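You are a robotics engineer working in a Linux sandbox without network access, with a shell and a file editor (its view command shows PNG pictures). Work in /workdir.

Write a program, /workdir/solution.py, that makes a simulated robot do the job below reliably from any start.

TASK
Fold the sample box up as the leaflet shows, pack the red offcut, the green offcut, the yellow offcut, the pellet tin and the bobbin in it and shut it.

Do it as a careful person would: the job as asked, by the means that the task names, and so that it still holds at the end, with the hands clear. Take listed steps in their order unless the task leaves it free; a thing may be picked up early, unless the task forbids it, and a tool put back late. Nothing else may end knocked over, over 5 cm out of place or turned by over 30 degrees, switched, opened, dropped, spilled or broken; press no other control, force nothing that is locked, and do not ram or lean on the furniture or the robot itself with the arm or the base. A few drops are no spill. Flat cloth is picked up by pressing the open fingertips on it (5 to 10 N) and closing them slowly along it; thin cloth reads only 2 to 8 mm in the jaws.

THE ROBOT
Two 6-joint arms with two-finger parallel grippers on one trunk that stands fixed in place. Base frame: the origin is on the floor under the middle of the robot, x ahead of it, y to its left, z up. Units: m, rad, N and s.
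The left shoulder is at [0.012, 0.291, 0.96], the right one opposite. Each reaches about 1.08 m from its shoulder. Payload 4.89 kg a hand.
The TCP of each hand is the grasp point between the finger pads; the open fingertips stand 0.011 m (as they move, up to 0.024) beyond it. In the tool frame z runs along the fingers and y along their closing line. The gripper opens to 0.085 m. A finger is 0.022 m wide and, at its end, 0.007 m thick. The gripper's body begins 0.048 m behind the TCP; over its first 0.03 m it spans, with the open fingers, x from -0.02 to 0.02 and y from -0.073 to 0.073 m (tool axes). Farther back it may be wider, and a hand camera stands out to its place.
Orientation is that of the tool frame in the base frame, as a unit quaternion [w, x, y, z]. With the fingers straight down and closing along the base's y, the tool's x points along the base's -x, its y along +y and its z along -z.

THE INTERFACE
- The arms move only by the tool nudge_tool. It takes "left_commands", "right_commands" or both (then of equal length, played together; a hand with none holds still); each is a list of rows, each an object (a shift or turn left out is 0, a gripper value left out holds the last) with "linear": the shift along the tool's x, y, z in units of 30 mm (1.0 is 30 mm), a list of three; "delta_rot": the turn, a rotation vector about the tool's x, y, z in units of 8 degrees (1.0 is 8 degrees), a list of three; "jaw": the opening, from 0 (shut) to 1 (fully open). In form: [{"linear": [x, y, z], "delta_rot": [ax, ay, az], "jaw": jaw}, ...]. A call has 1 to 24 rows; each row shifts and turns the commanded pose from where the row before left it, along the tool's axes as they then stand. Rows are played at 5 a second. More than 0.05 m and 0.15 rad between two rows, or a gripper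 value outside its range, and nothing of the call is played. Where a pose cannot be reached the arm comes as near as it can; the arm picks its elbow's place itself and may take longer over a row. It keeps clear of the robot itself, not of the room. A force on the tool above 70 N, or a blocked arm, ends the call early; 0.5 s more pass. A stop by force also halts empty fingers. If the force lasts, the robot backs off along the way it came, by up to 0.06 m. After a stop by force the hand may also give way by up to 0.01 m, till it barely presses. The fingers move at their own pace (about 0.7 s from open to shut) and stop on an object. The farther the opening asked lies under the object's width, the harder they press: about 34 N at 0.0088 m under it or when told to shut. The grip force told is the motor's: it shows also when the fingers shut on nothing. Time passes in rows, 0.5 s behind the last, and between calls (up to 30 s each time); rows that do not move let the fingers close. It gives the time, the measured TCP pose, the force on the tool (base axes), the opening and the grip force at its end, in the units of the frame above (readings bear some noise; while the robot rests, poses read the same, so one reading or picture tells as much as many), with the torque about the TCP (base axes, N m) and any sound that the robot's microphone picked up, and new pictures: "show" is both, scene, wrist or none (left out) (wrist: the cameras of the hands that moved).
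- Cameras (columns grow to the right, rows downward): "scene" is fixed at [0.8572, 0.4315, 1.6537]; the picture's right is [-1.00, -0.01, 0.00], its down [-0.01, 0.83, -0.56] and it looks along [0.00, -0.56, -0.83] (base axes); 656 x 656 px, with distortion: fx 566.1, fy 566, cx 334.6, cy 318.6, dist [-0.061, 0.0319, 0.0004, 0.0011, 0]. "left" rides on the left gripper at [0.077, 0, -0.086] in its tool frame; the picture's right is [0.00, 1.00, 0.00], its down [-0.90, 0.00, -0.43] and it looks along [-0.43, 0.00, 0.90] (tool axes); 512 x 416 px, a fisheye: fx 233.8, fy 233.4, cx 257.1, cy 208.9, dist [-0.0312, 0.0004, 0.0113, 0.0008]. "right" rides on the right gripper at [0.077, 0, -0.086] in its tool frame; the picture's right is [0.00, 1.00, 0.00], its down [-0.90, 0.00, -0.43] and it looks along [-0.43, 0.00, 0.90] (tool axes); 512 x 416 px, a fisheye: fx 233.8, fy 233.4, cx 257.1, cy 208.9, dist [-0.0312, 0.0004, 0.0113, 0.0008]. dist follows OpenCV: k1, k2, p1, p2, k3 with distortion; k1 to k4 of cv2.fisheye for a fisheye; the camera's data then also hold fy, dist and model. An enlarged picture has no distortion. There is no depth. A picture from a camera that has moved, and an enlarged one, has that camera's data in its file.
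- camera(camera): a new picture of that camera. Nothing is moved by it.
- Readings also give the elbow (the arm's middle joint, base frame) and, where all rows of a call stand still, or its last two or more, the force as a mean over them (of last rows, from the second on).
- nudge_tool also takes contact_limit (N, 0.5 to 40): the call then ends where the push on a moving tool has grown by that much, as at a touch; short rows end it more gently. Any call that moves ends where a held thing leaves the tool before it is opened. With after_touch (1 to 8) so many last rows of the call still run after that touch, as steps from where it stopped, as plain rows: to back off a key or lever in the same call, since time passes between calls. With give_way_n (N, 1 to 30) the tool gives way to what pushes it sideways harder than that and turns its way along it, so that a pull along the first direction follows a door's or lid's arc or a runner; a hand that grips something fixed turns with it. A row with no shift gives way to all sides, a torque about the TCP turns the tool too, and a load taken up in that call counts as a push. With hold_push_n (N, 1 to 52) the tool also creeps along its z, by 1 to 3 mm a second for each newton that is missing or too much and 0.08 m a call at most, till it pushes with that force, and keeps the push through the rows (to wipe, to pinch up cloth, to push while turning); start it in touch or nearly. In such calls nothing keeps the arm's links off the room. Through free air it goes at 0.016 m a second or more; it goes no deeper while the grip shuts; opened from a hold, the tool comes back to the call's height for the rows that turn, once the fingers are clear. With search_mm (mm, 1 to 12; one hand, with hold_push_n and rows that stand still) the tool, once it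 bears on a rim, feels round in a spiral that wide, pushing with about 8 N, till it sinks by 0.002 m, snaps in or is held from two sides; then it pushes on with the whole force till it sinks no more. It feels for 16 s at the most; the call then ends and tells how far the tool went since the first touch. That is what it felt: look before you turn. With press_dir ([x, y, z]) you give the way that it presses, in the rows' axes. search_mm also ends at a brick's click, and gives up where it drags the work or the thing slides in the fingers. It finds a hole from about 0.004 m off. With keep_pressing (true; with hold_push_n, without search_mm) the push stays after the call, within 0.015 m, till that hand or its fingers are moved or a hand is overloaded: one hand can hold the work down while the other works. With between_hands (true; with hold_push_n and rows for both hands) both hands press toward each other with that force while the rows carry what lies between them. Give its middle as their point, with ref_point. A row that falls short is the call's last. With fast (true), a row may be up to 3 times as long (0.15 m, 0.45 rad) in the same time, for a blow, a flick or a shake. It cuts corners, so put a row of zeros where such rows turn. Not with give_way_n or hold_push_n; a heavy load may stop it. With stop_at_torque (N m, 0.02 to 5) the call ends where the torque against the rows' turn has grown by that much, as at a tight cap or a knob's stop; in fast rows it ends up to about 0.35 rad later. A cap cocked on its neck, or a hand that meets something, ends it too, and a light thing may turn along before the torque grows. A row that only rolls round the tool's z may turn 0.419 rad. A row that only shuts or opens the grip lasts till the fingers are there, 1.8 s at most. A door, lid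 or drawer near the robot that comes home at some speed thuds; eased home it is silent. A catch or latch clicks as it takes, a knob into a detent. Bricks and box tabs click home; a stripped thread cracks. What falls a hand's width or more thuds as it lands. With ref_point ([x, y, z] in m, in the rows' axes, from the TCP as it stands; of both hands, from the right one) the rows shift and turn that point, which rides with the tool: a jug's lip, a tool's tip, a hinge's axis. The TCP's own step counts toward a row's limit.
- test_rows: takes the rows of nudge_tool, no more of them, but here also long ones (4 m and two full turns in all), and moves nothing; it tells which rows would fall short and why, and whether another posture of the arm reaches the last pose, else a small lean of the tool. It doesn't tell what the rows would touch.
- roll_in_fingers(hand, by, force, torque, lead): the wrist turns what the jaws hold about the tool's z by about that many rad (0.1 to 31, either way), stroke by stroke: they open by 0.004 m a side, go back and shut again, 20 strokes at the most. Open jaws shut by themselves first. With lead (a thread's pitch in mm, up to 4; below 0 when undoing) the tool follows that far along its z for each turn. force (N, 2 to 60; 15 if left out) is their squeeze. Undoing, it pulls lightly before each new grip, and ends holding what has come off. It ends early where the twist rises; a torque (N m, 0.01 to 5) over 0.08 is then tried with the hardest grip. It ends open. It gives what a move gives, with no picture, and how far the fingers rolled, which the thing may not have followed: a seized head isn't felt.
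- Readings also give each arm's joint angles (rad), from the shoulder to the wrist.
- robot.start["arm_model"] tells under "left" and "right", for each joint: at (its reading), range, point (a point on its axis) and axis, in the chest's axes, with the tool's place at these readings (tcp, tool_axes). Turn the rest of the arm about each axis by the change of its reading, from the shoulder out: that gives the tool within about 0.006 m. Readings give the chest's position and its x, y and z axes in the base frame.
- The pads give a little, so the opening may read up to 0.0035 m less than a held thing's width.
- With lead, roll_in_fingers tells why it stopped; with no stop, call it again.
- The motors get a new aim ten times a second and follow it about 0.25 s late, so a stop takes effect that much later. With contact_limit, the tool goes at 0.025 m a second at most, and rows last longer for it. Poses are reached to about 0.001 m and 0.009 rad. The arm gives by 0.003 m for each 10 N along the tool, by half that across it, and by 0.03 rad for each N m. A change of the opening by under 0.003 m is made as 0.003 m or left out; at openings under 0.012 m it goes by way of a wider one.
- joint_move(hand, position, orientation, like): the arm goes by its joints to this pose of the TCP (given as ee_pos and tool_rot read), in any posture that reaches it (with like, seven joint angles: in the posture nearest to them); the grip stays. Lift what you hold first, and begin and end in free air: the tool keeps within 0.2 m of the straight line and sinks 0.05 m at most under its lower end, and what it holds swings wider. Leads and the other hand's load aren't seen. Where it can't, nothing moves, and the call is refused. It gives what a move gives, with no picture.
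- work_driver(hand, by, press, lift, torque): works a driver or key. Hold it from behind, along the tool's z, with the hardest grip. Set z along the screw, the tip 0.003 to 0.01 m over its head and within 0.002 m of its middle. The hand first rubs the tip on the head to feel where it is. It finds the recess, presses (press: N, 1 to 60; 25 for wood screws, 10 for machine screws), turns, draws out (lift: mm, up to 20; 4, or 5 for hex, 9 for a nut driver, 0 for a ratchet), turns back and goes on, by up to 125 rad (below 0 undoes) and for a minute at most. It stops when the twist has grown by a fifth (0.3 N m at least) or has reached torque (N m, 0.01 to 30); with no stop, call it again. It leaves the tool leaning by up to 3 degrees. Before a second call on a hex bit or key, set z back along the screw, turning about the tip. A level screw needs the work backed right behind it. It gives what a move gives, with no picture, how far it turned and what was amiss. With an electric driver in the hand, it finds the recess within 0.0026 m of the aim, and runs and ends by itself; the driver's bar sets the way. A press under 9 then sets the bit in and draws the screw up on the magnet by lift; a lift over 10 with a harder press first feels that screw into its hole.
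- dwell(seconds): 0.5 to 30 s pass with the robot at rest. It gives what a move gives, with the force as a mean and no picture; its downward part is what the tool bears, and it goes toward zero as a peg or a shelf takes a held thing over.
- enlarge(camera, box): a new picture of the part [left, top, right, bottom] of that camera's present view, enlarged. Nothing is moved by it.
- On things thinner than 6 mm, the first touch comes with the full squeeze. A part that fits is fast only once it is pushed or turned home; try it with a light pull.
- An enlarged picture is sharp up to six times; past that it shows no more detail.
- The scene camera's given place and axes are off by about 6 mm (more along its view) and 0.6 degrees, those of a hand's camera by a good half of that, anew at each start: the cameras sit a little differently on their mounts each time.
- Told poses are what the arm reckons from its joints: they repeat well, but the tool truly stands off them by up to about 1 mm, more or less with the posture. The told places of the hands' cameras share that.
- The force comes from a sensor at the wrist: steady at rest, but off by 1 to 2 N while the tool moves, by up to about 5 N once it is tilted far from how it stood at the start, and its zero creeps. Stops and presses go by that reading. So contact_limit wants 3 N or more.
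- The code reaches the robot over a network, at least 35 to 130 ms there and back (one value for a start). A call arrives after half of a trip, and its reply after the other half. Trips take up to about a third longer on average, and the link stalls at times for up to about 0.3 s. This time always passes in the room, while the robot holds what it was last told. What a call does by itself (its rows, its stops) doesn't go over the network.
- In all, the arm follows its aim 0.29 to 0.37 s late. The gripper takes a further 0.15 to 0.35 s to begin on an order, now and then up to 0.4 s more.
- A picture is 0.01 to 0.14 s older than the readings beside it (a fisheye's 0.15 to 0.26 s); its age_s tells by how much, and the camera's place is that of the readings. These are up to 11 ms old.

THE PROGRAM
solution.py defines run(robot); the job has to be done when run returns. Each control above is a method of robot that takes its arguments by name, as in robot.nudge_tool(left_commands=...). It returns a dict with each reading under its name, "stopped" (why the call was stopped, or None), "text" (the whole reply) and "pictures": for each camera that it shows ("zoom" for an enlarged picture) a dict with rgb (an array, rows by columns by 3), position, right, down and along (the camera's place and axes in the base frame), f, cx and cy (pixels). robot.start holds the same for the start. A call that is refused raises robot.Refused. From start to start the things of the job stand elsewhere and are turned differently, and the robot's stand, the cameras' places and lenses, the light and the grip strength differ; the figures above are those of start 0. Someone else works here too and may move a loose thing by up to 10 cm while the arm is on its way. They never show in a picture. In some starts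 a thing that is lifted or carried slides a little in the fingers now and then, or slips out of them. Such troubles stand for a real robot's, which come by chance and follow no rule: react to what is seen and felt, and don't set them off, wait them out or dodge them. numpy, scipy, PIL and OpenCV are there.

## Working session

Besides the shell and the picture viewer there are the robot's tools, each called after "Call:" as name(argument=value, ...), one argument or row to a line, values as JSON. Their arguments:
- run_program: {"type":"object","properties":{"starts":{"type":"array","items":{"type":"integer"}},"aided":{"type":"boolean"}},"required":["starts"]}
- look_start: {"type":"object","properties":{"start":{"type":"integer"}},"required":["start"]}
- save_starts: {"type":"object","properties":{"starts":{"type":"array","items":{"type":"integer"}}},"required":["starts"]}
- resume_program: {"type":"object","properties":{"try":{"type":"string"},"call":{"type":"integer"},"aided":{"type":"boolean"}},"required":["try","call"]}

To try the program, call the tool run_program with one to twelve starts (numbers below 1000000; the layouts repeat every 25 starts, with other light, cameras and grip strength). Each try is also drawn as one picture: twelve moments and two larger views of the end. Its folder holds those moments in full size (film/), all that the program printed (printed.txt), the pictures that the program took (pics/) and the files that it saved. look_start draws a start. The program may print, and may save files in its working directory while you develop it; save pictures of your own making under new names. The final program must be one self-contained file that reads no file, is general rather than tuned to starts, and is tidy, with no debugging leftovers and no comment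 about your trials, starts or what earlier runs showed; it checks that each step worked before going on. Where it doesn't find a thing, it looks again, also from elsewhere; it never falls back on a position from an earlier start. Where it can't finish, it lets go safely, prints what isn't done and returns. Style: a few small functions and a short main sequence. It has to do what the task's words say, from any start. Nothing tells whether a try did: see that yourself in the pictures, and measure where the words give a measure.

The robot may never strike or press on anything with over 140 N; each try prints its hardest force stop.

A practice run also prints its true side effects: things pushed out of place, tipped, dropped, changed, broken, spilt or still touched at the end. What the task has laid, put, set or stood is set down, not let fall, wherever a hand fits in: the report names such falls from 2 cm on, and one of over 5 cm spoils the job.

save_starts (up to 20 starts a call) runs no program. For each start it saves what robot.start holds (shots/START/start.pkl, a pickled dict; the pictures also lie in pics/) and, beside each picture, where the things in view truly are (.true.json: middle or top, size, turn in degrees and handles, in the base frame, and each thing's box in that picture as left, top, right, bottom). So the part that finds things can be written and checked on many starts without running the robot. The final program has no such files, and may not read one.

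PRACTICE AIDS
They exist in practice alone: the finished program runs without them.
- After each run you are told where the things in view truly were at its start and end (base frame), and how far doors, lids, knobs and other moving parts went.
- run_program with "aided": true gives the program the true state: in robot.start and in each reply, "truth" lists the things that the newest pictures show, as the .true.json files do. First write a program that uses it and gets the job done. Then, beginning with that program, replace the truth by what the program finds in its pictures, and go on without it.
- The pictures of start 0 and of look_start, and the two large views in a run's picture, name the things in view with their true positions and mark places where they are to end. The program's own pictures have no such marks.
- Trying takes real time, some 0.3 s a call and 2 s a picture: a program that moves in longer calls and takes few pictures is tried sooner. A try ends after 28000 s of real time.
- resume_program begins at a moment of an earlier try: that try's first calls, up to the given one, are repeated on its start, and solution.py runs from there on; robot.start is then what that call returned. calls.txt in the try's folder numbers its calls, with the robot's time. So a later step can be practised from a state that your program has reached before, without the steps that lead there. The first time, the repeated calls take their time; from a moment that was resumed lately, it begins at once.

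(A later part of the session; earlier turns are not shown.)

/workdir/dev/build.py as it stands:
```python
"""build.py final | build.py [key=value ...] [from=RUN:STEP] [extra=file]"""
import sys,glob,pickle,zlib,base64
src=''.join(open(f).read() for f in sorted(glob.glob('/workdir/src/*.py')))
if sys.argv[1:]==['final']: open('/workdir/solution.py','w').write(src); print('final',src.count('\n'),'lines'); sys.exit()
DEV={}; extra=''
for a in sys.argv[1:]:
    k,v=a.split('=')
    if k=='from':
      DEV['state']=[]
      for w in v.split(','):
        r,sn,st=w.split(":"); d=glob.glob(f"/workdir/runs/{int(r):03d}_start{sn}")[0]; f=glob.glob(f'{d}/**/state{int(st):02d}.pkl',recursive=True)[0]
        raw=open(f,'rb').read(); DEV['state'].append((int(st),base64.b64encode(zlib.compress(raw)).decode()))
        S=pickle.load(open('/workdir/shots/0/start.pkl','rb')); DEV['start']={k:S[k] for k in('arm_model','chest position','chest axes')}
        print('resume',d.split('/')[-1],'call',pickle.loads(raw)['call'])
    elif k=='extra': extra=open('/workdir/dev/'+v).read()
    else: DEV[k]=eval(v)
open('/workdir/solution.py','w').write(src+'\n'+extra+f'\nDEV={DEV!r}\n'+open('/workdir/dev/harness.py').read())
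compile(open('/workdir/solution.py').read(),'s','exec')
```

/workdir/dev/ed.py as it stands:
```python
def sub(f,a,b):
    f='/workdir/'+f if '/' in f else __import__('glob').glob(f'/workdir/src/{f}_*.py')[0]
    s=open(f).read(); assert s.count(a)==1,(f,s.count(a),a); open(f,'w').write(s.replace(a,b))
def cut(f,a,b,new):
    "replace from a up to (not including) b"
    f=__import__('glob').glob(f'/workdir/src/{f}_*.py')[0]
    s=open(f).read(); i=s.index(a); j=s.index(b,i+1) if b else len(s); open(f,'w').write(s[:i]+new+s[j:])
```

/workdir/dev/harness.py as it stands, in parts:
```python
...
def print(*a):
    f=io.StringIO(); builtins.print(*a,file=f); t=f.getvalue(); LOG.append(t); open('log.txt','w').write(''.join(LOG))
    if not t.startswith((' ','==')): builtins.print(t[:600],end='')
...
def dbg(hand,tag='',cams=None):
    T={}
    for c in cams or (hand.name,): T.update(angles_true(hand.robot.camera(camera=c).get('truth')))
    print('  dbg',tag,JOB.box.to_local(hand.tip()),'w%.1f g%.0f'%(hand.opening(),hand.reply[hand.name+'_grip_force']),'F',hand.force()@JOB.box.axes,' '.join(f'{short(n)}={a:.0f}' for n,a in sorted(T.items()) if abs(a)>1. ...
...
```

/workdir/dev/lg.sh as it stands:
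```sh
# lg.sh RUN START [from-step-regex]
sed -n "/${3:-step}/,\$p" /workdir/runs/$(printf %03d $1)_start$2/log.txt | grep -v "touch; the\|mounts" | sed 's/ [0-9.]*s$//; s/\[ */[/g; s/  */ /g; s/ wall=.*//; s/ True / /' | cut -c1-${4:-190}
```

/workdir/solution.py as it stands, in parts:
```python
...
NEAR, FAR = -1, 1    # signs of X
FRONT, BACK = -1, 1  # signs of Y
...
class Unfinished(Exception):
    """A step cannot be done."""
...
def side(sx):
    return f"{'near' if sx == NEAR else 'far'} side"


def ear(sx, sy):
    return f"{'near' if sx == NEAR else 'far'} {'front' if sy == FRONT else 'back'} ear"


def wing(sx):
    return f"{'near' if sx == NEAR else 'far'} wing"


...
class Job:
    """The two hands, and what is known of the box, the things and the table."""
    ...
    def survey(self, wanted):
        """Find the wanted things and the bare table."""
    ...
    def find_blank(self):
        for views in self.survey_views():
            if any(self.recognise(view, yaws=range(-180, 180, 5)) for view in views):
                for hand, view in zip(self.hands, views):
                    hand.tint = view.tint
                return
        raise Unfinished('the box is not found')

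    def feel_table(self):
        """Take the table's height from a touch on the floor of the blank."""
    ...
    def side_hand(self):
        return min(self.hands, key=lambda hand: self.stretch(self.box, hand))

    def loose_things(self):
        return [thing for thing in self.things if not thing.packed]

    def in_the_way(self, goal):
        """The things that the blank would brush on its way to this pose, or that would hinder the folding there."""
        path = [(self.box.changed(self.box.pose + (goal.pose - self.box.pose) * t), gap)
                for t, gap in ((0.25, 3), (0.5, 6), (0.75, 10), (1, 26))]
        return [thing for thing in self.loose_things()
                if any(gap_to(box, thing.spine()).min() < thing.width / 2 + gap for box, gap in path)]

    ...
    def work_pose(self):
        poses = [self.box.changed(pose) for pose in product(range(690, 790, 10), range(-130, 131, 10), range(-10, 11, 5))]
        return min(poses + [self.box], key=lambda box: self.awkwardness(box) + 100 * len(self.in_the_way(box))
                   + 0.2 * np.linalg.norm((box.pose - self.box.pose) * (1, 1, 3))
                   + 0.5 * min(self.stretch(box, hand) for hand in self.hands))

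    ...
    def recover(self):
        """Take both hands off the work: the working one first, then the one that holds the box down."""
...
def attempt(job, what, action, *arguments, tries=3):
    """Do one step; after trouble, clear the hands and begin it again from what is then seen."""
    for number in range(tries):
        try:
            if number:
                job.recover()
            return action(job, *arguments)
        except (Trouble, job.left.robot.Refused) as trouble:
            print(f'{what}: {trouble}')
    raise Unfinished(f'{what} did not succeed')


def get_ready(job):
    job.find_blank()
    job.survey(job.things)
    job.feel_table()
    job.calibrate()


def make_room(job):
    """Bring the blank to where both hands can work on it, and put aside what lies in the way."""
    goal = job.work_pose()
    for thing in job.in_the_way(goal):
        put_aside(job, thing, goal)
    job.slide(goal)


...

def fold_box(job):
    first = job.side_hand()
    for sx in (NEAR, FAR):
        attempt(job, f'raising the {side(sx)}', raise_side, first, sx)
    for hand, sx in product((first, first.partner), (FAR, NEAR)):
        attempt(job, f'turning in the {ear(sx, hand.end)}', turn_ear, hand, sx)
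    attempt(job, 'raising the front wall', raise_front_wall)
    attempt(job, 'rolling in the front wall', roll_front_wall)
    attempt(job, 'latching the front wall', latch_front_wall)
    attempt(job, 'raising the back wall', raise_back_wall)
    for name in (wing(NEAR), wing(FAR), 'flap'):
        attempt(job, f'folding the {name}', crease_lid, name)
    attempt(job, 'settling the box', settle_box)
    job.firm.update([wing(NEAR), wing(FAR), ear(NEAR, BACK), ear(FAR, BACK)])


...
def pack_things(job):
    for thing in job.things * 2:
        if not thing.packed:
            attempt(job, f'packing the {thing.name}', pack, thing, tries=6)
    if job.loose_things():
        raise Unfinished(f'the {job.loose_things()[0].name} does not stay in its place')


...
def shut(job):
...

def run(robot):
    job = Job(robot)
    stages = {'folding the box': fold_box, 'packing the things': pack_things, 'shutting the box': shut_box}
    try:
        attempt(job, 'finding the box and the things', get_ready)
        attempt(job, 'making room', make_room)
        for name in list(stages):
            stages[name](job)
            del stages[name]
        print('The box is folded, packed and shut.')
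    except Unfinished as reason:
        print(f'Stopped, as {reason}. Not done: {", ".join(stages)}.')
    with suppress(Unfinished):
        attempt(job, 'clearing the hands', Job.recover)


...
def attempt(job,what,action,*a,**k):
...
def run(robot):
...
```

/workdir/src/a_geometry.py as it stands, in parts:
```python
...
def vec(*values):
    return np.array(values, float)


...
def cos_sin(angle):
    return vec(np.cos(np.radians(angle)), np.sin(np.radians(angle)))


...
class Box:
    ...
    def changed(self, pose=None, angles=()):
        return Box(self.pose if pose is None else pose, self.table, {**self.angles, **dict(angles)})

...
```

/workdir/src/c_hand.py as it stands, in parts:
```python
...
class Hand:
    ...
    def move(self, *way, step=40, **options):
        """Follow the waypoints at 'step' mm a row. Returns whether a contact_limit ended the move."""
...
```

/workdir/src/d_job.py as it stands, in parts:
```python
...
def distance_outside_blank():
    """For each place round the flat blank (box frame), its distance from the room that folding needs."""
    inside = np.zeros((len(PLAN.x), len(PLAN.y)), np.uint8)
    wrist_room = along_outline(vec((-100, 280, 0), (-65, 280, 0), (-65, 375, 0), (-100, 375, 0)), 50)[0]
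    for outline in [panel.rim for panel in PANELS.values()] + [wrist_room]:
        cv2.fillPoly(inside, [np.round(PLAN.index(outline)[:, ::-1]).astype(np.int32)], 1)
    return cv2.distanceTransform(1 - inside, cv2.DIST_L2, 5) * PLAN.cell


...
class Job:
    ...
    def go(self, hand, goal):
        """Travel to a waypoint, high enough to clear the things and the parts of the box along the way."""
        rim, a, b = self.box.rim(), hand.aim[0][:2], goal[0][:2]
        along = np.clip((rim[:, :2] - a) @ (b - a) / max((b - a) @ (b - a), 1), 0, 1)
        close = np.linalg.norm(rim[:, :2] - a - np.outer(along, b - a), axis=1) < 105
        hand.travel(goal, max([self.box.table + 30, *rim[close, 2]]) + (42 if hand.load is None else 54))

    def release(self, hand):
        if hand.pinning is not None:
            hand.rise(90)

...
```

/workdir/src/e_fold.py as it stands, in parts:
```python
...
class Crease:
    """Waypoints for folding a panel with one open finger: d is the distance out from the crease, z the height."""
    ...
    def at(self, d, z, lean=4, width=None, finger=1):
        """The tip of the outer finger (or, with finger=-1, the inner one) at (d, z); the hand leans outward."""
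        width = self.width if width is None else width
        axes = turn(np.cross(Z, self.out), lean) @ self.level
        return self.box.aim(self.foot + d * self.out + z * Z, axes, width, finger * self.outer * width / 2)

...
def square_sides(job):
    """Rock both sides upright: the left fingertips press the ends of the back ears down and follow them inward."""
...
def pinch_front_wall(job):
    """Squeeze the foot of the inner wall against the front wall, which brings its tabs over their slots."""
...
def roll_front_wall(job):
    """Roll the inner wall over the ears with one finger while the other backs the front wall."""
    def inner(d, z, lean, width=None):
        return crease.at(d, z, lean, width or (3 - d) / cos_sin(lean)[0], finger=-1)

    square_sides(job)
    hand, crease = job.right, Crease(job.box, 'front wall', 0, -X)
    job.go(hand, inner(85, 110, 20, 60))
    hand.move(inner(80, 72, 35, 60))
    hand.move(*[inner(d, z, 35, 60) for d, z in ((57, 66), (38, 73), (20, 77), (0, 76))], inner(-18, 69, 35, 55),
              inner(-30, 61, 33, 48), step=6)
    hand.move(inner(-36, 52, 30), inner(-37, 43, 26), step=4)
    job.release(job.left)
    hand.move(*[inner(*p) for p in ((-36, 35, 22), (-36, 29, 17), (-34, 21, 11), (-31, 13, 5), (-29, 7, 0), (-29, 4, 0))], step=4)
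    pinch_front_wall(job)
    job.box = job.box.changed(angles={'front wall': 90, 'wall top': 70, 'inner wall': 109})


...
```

```bash
cd /workdir; python3 - <<'E'
exec(open('/workdir/dev/ed.py').read())
sub('d',"vec((-100, 280, 0), (-65, 280, 0), (-65, 375, 0), (-100, 375, 0))","vec((-80, 280, 0), (-40, 280, 0), (-40, 405, 0), (-80, 405, 0))")
E
cat > dev/x4.py <<'E'
def roll_front_wall(job):
    def inner(d, z, lean, width=None):
        return crease.at(d, z, lean, width or (3 - d) / cos_sin(lean)[0], finger=-1)
    square_sides(job)
    hand, crease = job.right, Crease(job.box, 'front wall', 0, -X)
    job.go(hand, inner(85, 110, 20, 60))
    hand.move(inner(80, 72, 35, 60))
    hand.move(*[inner(d, z, 35, 60) for d, z in ((57, 66), (38, 73), (20, 77), (0, 76))], inner(-18, 69, 35, 55),
              inner(-30, 61, 33, 48), step=6)
    dbg(hand,'a')
    hand.move(inner(-36, 52, 30), inner(-37, 43, 26), step=4)
    dbg(hand,'b')
    job.release(job.left)
    dbg(hand,'c')
    for p in ((-36, 35, 22), (-36, 29, 17), (-34, 21, 11), (-31, 13, 5), (-29, 7, 0), (-29, 4, 0)):
        hand.move(inner(*p), step=4)
        dbg(hand,str(p))
    pinch_front_wall(job)
    job.box = job.box.changed(angles={'front wall': 90, 'wall top': 70, 'inner wall': 109})
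E
python3 dev/build.py tries=1 last=10 from=78:6:10 extra=x4.py 'hide=("nbe","fbe","nfe","ffe")'
```

```text
resume 078_start6 call 125
```

Call:
resume_program(
  try="078_start6",
  call=125,
  aided=true,
)

```text
start 6: the program ran to its end; ended at 341 s after 33 calls; force stops 0; side effects: lot box front is still touched; picture: runs/079_start6/film.png
truly, at the start (base frame, m): sample box middle [0.72, -0.067, 0.741], turned 6.0 degrees; red offcut middle [0.86, -0.315, 0.752], turned 91.0 degrees; sample box inside top [0.72, -0.065, 0.743], turned 6.0 degrees; green offcut middle [0.988, -0.199, 0.752], turned -66.0 degrees; yellow offcut middle [0.872, -0.437, 0.752], turned -87.0 degrees; pellet tin middle [1.072, -0.335, 0.755], turned 130.0 degrees; bobbin middle [0.903, 0.484, 0.755], turned 98.0 degrees; sample box left lid wing middle [0.591, 0.13, 0.741], turned to 0.0 degrees (shut 90.0, open 0.0); sample box left back ear middle [0.593, 0.025, 0.741], turned to 0.0 degrees (shut 90.0, open 0.0); sample box lid middle [0.697, 0.139, 0.741], turned to 0.0 degrees (shut 90.0, open 0.0); sample box back wall middle [0.708, 0.039, 0.741], turned to -0.0 degrees (shut 90.0, open 0.0); sample box inner wall middle [0.738, -0.227, 0.741], turned to -0.0 degrees (shut 90.0, open 0.0); sample box left side middle [0.605, -0.08, 0.741], turned to 0.0 degrees (shut 90.0, open 0.0); sample box lid flap middle [0.686, 0.235, 0.741], turned to 0.0 degrees (shut 90.0, open 0.0); sample box left front ear middle [0.617, -0.187, 0.741], turned to -0.0 degrees (shut 90.0, open 0.0); sample box wall top middle [0.735, -0.2, 0.741], turned to -0.0 degrees (shut 90.0, open 0.0)
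truly, at the end (base frame, m): sample box middle [0.701, -0.05, 0.741], turned 1.0 degrees; red offcut middle [0.86, -0.315, 0.752], turned 91.0 degrees; sample box inside top [0.701, -0.048, 0.743], turned 1.0 degrees; green offcut middle [0.988, -0.199, 0.752], turned -66.0 degrees; yellow offcut middle [0.872, -0.437, 0.752], turned -87.0 degrees; pellet tin middle [1.072, -0.335, 0.755], turned 130.0 degrees; bobbin middle [0.903, 0.484, 0.755], turned 98.0 degrees; sample box front wall middle [0.703, -0.145, 0.762], turned to 55.9 degrees (shut 90.0, open 0.0); sample box inner wall middle [0.703, -0.136, 0.801], turned to 34.8 degrees (shut 90.0, open 0.0); sample box wall top middle [0.703, -0.158, 0.785], turned to 57.1 degrees (shut 90.0, open 0.0); sample box left front ear middle [0.636, -0.131, 0.771], turned to 86.8 degrees (shut 90.0, open 0.0); sample box right front ear middle [0.771, -0.128, 0.771], turned to 87.2 degrees (shut 90.0, open 0.0); sample box left side middle [0.605, -0.052, 0.766], turned to 79.5 degrees (shut 90.0, open 0.0); sample box right side middle [0.798, -0.048, 0.766], turned to 78.4 degrees (shut 90.0, open 0.0); sample box left back ear middle [0.631, 0.023, 0.771], turned to 96.9 degrees (shut 90.0, open 0.0); sample box right back ear middle [0.769, 0.026, 0.771], turned to 97.5 degrees (shut 90.0, open 0.0)
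truly, parts that move: sample box left lid wing turns from 90 (shut) to 0 (open) degrees: 0 at the start, 0 to 0.3 on the way, 0.2 at the end; sample box left back ear turns from 90 (shut) to 0 (open) degrees: 0 at the start, -7.5 to 172.1 on the way, 96.9 at the end; sample box lid turns from 90 (shut) to 0 (open) degrees: 0 at the start, -0.5 to 0 on the way, -0.1 at the end; sample box back wall turns from 90 (shut) to 0 (open) degrees: -0 at the start, -0 to 0.5 on the way, 0.1 at the end; sample box inner wall turns from 90 (shut) to 0 (open) degrees: -0 at the start, -0 to 62 on the way, 34.8 at the end; sample box left side turns from 90 (shut) to 0 (open) degrees: 0 at the start, 0 to 138.2 on the way, 79.5 at the end; sample box lid flap turns from 90 (shut) to 0 (open) degrees: 0 at the start, 0 to 0.2 on the way, 0.2 at the end; sample box left front ear turns from 90 (shut) to 0 (open) degrees: -0 at the start, -7.5 to 156.7 on the way, 86.8 at the end
rolling in the front wall: the inner wall has not rolled in
Stopped, as rolling in the front wall did not succeed. Not done: folding the box, packing the things, shutting the box.
end step 11 t=341 wall=100
```

```bash
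cd /workdir; sh dev/lg.sh 79 6 "step 10" 150; ls runs/079_start6/pics | grep png | tr '\n' ' '
```

```text
== step 10 rolling in the front wall call 125 t=286
 [129] look l [699.9 -40.8 1. ] err [-0.1 -1.1 -0.1] mis 0.000 (170, 0.96) fw=42 wt=24 iw=0/4 ns=80/79 nfe=85/87 nbe=96/98 fs=80/78 ffe=89/87 fbe=97/9
 [134] look r [701.6 -38.5 0.9] err [1. 1. -0.1] mis 0.000 (154, 0.99) fw=43/44 wt=24/20 iw=0/4 ns=92/92 nfe=85 nbe=96/98 fs=93/92 ffe=88 fbe=97/98
 dbg a [0.6 -72.5 49.9] w50.4 g2 F [-0.8 -3.9 7.4] fw=90 iw=13 ns=92 wt=54 dY 1.2
 dbg b [0.8 -64. 38.7] w48.4 g4 F [-1.1 0. 11.7] fw=90 iw=32 ns=92 wt=72 dY 1.2
 dbg c [1.1 -64.4 36.6] w47.6 g2 F [-0. -1.6 8.2] fs=89 fw=90 iw=29 ns=89 wt=82 dY 1.2
 dbg (-36, 35, 22) [1. -64.2 30.6] w46.0 g3 F [-2.1 0. 8.5] fs=90 fw=90 iw=28 ns=90 wt=97 dY 1.2
 dbg (-36, 29, 17) [0.9 -64. 27.8] w46.8 g4 F [-0.1 2.2 9.6] fs=90 fw=90 iw=33 ns=90 wt=98 dY 1.2
 dbg (-34, 21, 11) [1.2 -66.1 23.5] w42.0 g7 F [-2.5 0. 12.2] fs=90 fw=90 iw=51 ns=90 wt=98 dY -0.6
 dbg (-31, 13, 5) [1.3 -67.1 21.2] w40.8 g16 F [-2. -1.1 19.1] fs=90 fw=90 iw=58 ns=90 wt=98 dY -0.6
 dbg (-29, 7, 0) [1.3 -67.4 17.8] w42.0 g16 F [-3.5 1.1 19.7] fs=90 fw=90 iw=59 ns=90 wt=98 dY -0.6
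 dbg (-29, 4, 0) [1.6 -67.1 13. ] w44.9 g14 F [-1.5 3.9 15.6] fs=90 fw=90 iw=60 ns=90 wt=98 dY -1.6
rolling in the front wall: the inner wall has not rolled in
Stopped, as rolling in the front wall did not succeed. Not done: folding the box, packing the things, shutting the box.
end step 11 t=341
158_right.png 163_left.png 168_right.png 173_right.png 175_right.png 177_right.png 179_right.png 181_right.png 183_right.png 185_right.png 187_right.png 190_right.png 
```

```bash
cd /workdir; sed -i 's/for p in ((-36, 35, 22).*$/for p in ((-34, 35, 22), (-30, 28, 15), (-25, 23, 9), (-27, 15, 5), (-29, 8, 0), (-29, 4, 0)):/' dev/x4.py
python3 dev/build.py tries=1 last=11 from=78:6:10 extra=x4.py 'hide=("nbe","fbe","nfe","ffe")'
```

```text
resume 078_start6 call 125
```

Call:
resume_program(
  try="078_start6",
  call=125,
  aided=true,
)

```text
start 6: the program ran to its end; ended at 355 s after 40 calls; force stops 0; side effects: none; picture: runs/080_start6/film.png
truly, at the start (base frame, m): sample box middle [0.72, -0.067, 0.741], turned 6.0 degrees; red offcut middle [0.86, -0.315, 0.752], turned 91.0 degrees; sample box inside top [0.72, -0.065, 0.743], turned 6.0 degrees; green offcut middle [0.988, -0.199, 0.752], turned -66.0 degrees; yellow offcut middle [0.872, -0.437, 0.752], turned -87.0 degrees; pellet tin middle [1.072, -0.335, 0.755], turned 130.0 degrees; bobbin middle [0.903, 0.484, 0.755], turned 98.0 degrees; sample box left lid wing middle [0.591, 0.13, 0.741], turned to 0.0 degrees (shut 90.0, open 0.0); sample box left back ear middle [0.593, 0.025, 0.741], turned to 0.0 degrees (shut 90.0, open 0.0); sample box lid middle [0.697, 0.139, 0.741], turned to 0.0 degrees (shut 90.0, open 0.0); sample box back wall middle [0.708, 0.039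, 0.741], turned to -0.0 degrees (shut 90.0, open 0.0); sample box inner wall middle [0.738, -0.227, 0.741], turned to -0.0 degrees (shut 90.0, open 0.0); sample box left side middle [0.605, -0.08, 0.741], turned to 0.0 degrees (shut 90.0, open 0.0); sample box lid flap middle [0.686, 0.235, 0.741], turned to 0.0 degrees (shut 90.0, open 0.0); sample box left front ear middle [0.617, -0.187, 0.741], turned to -0.0 degrees (shut 90.0, open 0.0); sample box wall top middle [0.735, -0.2, 0.741], turned to -0.0 degrees (shut 90.0, open 0.0)
truly, at the end (base frame, m): sample box middle [0.7, -0.041, 0.742], turned 1.0 degrees; red offcut middle [0.86, -0.315, 0.752], turned 91.0 degrees; sample box inside top [0.7, -0.039, 0.743], turned 1.0 degrees; green offcut middle [0.988, -0.199, 0.752], turned -66.0 degrees; yellow offcut middle [0.872, -0.437, 0.752], turned -87.0 degrees; pellet tin middle [1.072, -0.335, 0.755], turned 130.0 degrees; bobbin middle [0.903, 0.484, 0.755], turned 98.0 degrees; sample box wall top middle [0.702, -0.119, 0.791], turned to 90.3 degrees (shut 90.0, open 0.0); sample box inner wall middle [0.702, -0.116, 0.766], turned to 88.8 degrees (shut 90.0, open 0.0); sample box front wall middle [0.702, -0.123, 0.766], turned to 89.4 degrees (shut 90.0, open 0.0); sample box left front ear middle [0.639, -0.12, 0.766], turned to 89.6 degrees (shut 90.0, open 0.0); sample box right front ear middle [0.764, -0.118, 0.766], turned to 89.6 degrees (shut 90.0, open 0.0); sample box left side middle [0.608, -0.043, 0.766], turned to 89.2 degrees (shut 90.0, open 0.0); sample box right side middle [0.792, -0.039, 0.766], turned to 89.2 degrees (shut 90.0, open 0.0); sample box left back ear middle [0.634, 0.033, 0.766], turned to 97.0 degrees (shut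 90.0, open 0.0); sample box right back ear middle [0.763, 0.035, 0.766], turned to 97.3 degrees (shut 90.0, open 0.0)
truly, parts that move: sample box left lid wing turns from 90 (shut) to 0 (open) degrees: 0 at the start, 0 to 0 on the way, 0 at the end; sample box left back ear turns from 90 (shut) to 0 (open) degrees: 0 at the start, 0 to 97.9 on the way, 97 at the end; sample box lid turns from 90 (shut) to 0 (open) degrees: 0 at the start, -0.3 to 0 on the way, -0.1 at the end; sample box back wall turns from 90 (shut) to 0 (open) degrees: -0 at the start, -0 to 0.3 on the way, 0.1 at the end; sample box inner wall turns from 90 (shut) to 0 (open) degrees: -0 at the start, -0 to 105.8 on the way, 88.8 at the end; sample box left side turns from 90 (shut) to 0 (open) degrees: 0 at the start, 0 to 92 on the way, 89.2 at the end; sample box lid flap turns from 90 (shut) to 0 (open) degrees: 0 at the start, 0 to 0 on the way, 0 at the end; sample box left front ear turns from 90 (shut) to 0 (open) degrees: -0 at the start, -0 to 90 on the way, 89.6 at the end
end step 12 t=355 wall=131
```

```bash
cd /workdir; sh dev/lg.sh 80 6 "step 10" 150
```

```text
== step 10 rolling in the front wall call 125 t=286
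 [129] look l [700.3 -40.3 1. ] err [-0. -0.7 0. ] mis 0.000 (165, 0.94) fw=40 wt=21 iw=7/4 ns=81/79 nfe=85/87 nbe=96/98 fs=80/78 ffe=89/87 fbe=97/98
 [134] look r [700.8 -38.6 1. ] err [0.4 1. -0. ] mis 0.000 (154, 0.98) fw=43/44 wt=24/20 iw=2/4 ns=93/92 nfe=85 nbe=96/97 fs=92/92 ffe=89 fbe=97/98
 dbg a [1.1 -72.5 50.4] w50.4 g1 F [-1.2 -3.8 6.8] fs=92 fw=90 iw=12 wt=53 dY 0.6
 dbg b [1. -64. 38.6] w48.8 g5 F [-0.5 0. 11.9] fs=92 fw=90 iw=32 wt=72 dY 0.6
 dbg c [1.5 -64.3 37.5] w48.8 g3 F [0.1 -0.5 9.8] fs=92 fw=89 iw=32 ns=92 wt=74 dY 0.7
 dbg (-34, 35, 22) [1.5 -65.4 31.3] w42.4 g3 F [-1.8 -0.5 9.1] fs=90 fw=90 iw=29 ns=90 wt=98 dY 0.9
 [145] stop: stopped in row 1 (right hand): the held thing left the tool; the commanded pose is now the
 dbg (-30, 28, 15) [0.6 -68.1 24.4] w34.5 g2 F [1.2 0.1 4.5] fs=90 fw=90 iw=37 ns=90 wt=97 dY 0.7
 dbg (-25, 23, 9) [0.7 -70. 22.8] w28.9 g1 F [-0.6 0.4 5.3] fs=90 fw=90 iw=44 ns=90 wt=98 dY -1.3
 dbg (-27, 15, 5) [0.1 -69.7 14.8] w29.6 g3 F [-0.4 0. 6.3] fs=90 fw=90 iw=51 ns=90 wt=98 dY -1.3
 dbg (-29, 8, 0) [-0. -68.5 8.7] w32.8 g2 F [0.1 0.3 3.5] fs=90 fw=90 iw=52 ns=90 wt=98 dY -2.1
 dbg (-29, 4, 0) [-0.4 -68.9 3.4] w26.4 g10 F [-0.4 -0.5 1.9] fs=90 fw=89 iw=58 ns=90 wt=96 dY -0.3
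== step 11 latching the front wall call 159 t=344
 [162] >> heard: click, click
 [165] look r [700.7 -40.6 1.1] err [0.3 0.3 -0.1] mis 0.000 (124, 0.97) nbe=96/97 fbe=97/97
end step 12 t=355
```

```bash
cd /workdir; python3 - <<'E'
exec(open('/workdir/dev/ed.py').read())
sub('e',"""    hand.move(*[inner(*p) for p in ((-36, 35, 22), (-36, 29, 17), (-34, 21, 11), (-31, 13, 5), (-29, 7, 0), (-29, 4, 0))], step=4)
""","""    hand.move(*[inner(*p) for p in ((-34, 35, 22), (-30, 28, 15), (-25, 23, 9), (-27, 15, 5), (-29, 8, 0), (-29, 4, 0))], step=4)
""")
E
cat > dev/moves.py <<'E'
"""moves.py RUN...: where things truly went, other than into the box"""
import sys,glob,pickle,re,numpy as np
for r in sys.argv[1:]:
  for d in sorted(glob.glob(f'/workdir/runs/{int(r):03d}_start*'),key=lambda s:int(s.split('start')[1])):
    log=pickle.load(open(d+'/views.pkl','rb'))['log']; last={}; out=[]
    steps=[(int(m[2]),int(m[1])) for m in re.finditer(r'== step (\d+) .* call (\d+)',open(d+'/log.txt').read())]
    st=lambda n: max(s for c,s in steps if c<n)
    for n,cam,T in log:
        for t in T or []:
            if t['name'].startswith('sample box') and t['name']!='sample box': continue
            p=1000*np.array(t['centre']); k=t['name']
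            if k in last and np.linalg.norm((p-last[k][1])[:2])>14:
                box=last['sample box'][1] if 'sample box' in last else p
                if k=='sample box' or (np.linalg.norm((p-box)[:2])>110 and p[2]<790 or k=='leaflet'):
                    out.append(f"{k.split()[0]} {(p-last[k][1])[:2].round().astype(int)} calls {last[k][0]}-{n} (step {st(last[k][0])}-{st(n)})")
            last[k]=(n,p)
    print(d.split('/')[-1],'; '.join(out))
E
python3 dev/moves.py 68 78
```

```text
068_start0 sample [-50 109] calls 26-34 (step 2-2); sample [-11  19] calls 34-42 (step 2-2); pellet [-180  -16] calls 265-275 (step 19-19)
068_start1 bobbin [-27  52] calls 26-37 (step 2-2); sample [-70 -25] calls 37-45 (step 2-2); sample [-17  -7] calls 45-53 (step 2-2); bobbin [ 10 -95] calls 293-300 (step 20-20)
068_start2 sample [-75  15] calls 25-33 (step 2-2); sample [-21   0] calls 33-41 (step 2-2)
068_start3 sample [-24   3] calls 25-33 (step 2-2)
068_start4 green [   9 -125] calls 24-35 (step 2-2); sample [-74 -38] calls 35-43 (step 2-2); sample [-17   6] calls 313-326 (step 21-21); sample [  2 -29] calls 329-342 (step 21-21)
068_start5 sample [-78  13] calls 25-33 (step 2-2)
078_start6 sample [-26  27] calls 25-33 (step 2-2); pellet [-153    0] calls 284-294 (step 20-20)
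078_start7 sample [-50  50] calls 25-33 (step 2-2); pellet [-190  -19] calls 265-275 (step 20-20)
078_start8 sample [-92  51] calls 25-33 (step 2-2)
078_start9 bobbin [-39  46] calls 25-37 (step 2-2); sample [-92  24] calls 37-45 (step 2-2); sample [-15  -4] calls 45-53 (step 2-2); sample [ 1 14] calls 199-204 (step 13-13)
078_start10 sample [-95  74] calls 25-33 (step 2-2)
078_start11 bobbin [-37  47] calls 24-35 (step 2-2); sample [-24  30] calls 35-43 (step 2-2); sample [ 1 14] calls 195-200 (step 13-13); sample [ -1 -14] calls 234-240 (step 16-16); yellow [-149  -62] calls 271-281 (step 19-19)
```

```bash
cd /workdir; python3 - <<'E'
exec(open('/workdir/dev/ed.py').read())
sub('d',"""    job.find_blank()
    job.survey(job.things)
    job.feel_table()
""","""    job.find_blank()
    job.feel_table()
""")
sub('d',"""    goal = job.work_pose()
    for thing""","""    job.recover()
    job.survey(job.things)
    goal = job.box if job.box.angles['back wall'] else job.work_pose()
    for thing""")
sub('d',"""    def loose_things(self):
        return [thing for thing in self.things if not thing.packed]

""","")
sub('d',"for thing in self.loose_things()","for thing in self.things")
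sub('f',"""    if job.loose_things():
        raise Unfinished(f'the {job.loose_things()[0].name} does not stay in its place')
""","""    for thing in job.things:
        if not thing.packed:
            raise Unfinished(f'the {thing.name} does not stay in its place')
""")
cut('e',"def fold_box(job):",None,'''def fold_step(job, what, action, *arguments):
    """If a step keeps failing, something may have been moved: make room again before the last tries."""
    try:
        attempt(job, what, action, *arguments, tries=2)
    except Unfinished:
        attempt(job, 'making room', make_room)
        attempt(job, what, action, *arguments)


def fold_box(job):
    """Fold in the leaflet's order: sides, ears, front wall, back wall, wings and flap."""
    attempt(job, 'finding the box', get_ready)
    attempt(job, 'making room', make_room)
    first = job.side_hand()
    for sx in (NEAR, FAR):
        fold_step(job, f'raising the {side(sx)}', raise_side, first, sx)
    for hand, sx in product((first, first.partner), (FAR, NEAR)):
        fold_step(job, f'turning in the {ear(sx, hand.end)}', turn_ear, hand, sx)
    fold_step(job, 'raising the front wall', raise_front_wall)
    fold_step(job, 'rolling in the front wall', roll_front_wall)
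    fold_step(job, 'latching the front wall', latch_front_wall)
    fold_step(job, 'raising the back wall', raise_back_wall)
    for name in (wing(NEAR), wing(FAR), 'flap'):
        fold_step(job, f'folding the {name}', crease_lid, name)
    fold_step(job, 'settling the box', settle_box)
    job.firm.update([wing(NEAR), wing(FAR), ear(NEAR, BACK), ear(FAR, BACK)])


''')
cut('h',"def run(robot):",None,'''def run(robot):
    job = Job(robot)
    stages = {'folding the box': fold_box, 'packing the things': pack_things, 'shutting the box': shut_box}
    try:
        for name in list(stages):
            stages[name](job)
            del stages[name]
        print('The box is folded, packed and shut.')
    except Unfinished as reason:
        print(f'Stopped, as {reason}. Not done: {", ".join(stages)}.')
    finally:
        with suppress(Unfinished):
            attempt(job, 'clearing the hands', Job.recover)
''')
E
cat dev/build.py; python3 dev/build.py final; python3 -m pyflakes solution.py 2>&1 | head; awk 'length>130' solution.py | wc -l; grep -n -B3 -A3 "^# ------" solution.py | grep -v "^--" | cut -c1-60 | head -70
```

```text
"""build.py final | build.py [key=value ...] [from=RUN:STEP] [extra=file]"""
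import sys,glob,pickle,zlib,base64
src=''.join(open(f).read() for f in sorted(glob.glob('/workdir/src/*.py')))
if sys.argv[1:]==['final']: open('/workdir/solution.py','w').write(src); print('final',src.count('\n'),'lines'); sys.exit()
DEV={}; extra=''
for a in sys.argv[1:]:
    k,v=a.split('=')
    if k=='from':
      DEV['state']=[]
      for w in v.split(','):
        r,sn,st=w.split(":"); d=glob.glob(f"/workdir/runs/{int(r):03d}_start{sn}")[0]; f=glob.glob(f'{d}/**/state{int(st):02d}.pkl',recursive=True)[0]
        raw=open(f,'rb').read(); DEV['state'].append((int(st),base64.b64encode(zlib.compress(raw)).decode()))
        S=pickle.load(open('/workdir/shots/0/start.pkl','rb')); DEV['start']={k:S[k] for k in('arm_model','chest position','chest axes')}
        print('resume',d.split('/')[-1],'call',pickle.loads(raw)['call'])
    elif k=='extra': extra=open('/workdir/dev/'+v).read()
    else: DEV[k]=eval(v)
open('/workdir/solution.py','w').write(src+'\n'+extra+f'\nDEV={DEV!r}\n'+open('/workdir/dev/harness.py').read())
compile(open('/workdir/solution.py').read(),'s','exec')
final 1375 lines
python3.13: No module named pyflakes
0
28-    """A step cannot be done."""
29-
30-
31:# -------------------------------------------------------
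32-
33-def vec(*values):
34-    return np.array(values, float)
71-    return np.array(points), np.array(normals)
72-
73-
74:# -------------------------------------------------------
75-
76-class Panel:
77-    """One panel of the flat blank: it hangs on its paren
167-        return self.to_base(tip) - axes @ vec(0, across,
168-
169-
170:# ------------------------------------------------------
171-
172-# Colours as (log red/green, log blue/green), counted fr
173-HUES = {'table': (0, 0), 'card': (0.32, -0.39), 'grey': 
435-    return score, vec(*place, ground), yaw
436-
437-
438:# ------------------------------------------------------
439-
440-class Arm:
441-    """Kinematics of one arm, to tell beforehand whether
605-        return self.last_view
606-
607-
608:# ------------------------------------------------------
609-
610-PLAN = Grid((0, 70), (500, 560), 4)
611-
849-    job.slide(goal)
850-
851-
852:# ------------------------------------------------------
853-
854-class Crease:
855-    """Waypoints for folding a panel with one open finge
1122-    job.firm.update([wing(NEAR), wing(FAR), ear(NEAR, B
1123-
1124-
1125:# -----------------------------------------------------
1126-
1127-class Grasp:
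1128-    """A way to hold a thing: the jaws close square to 
1292-            raise Unfinished(f'the {thing.name} does no
1293-
1294-
1295:# -----------------------------------------------------
1296-
1297-def lid_gap(job):
1298-    """Measure from above by how many degrees the lid s
1358-
1359-def shut_box(job):
1360-    attempt(job, 'shutting the lid', shut)
1361:# -----------------------------------------------------
1362-
1363-def run(robot):
1364-    job = Job(robot)
```

```bash
cd /workdir; printf '\n\n' >> src/g_shut.py; python3 dev/build.py
```

```text
(no output)
```

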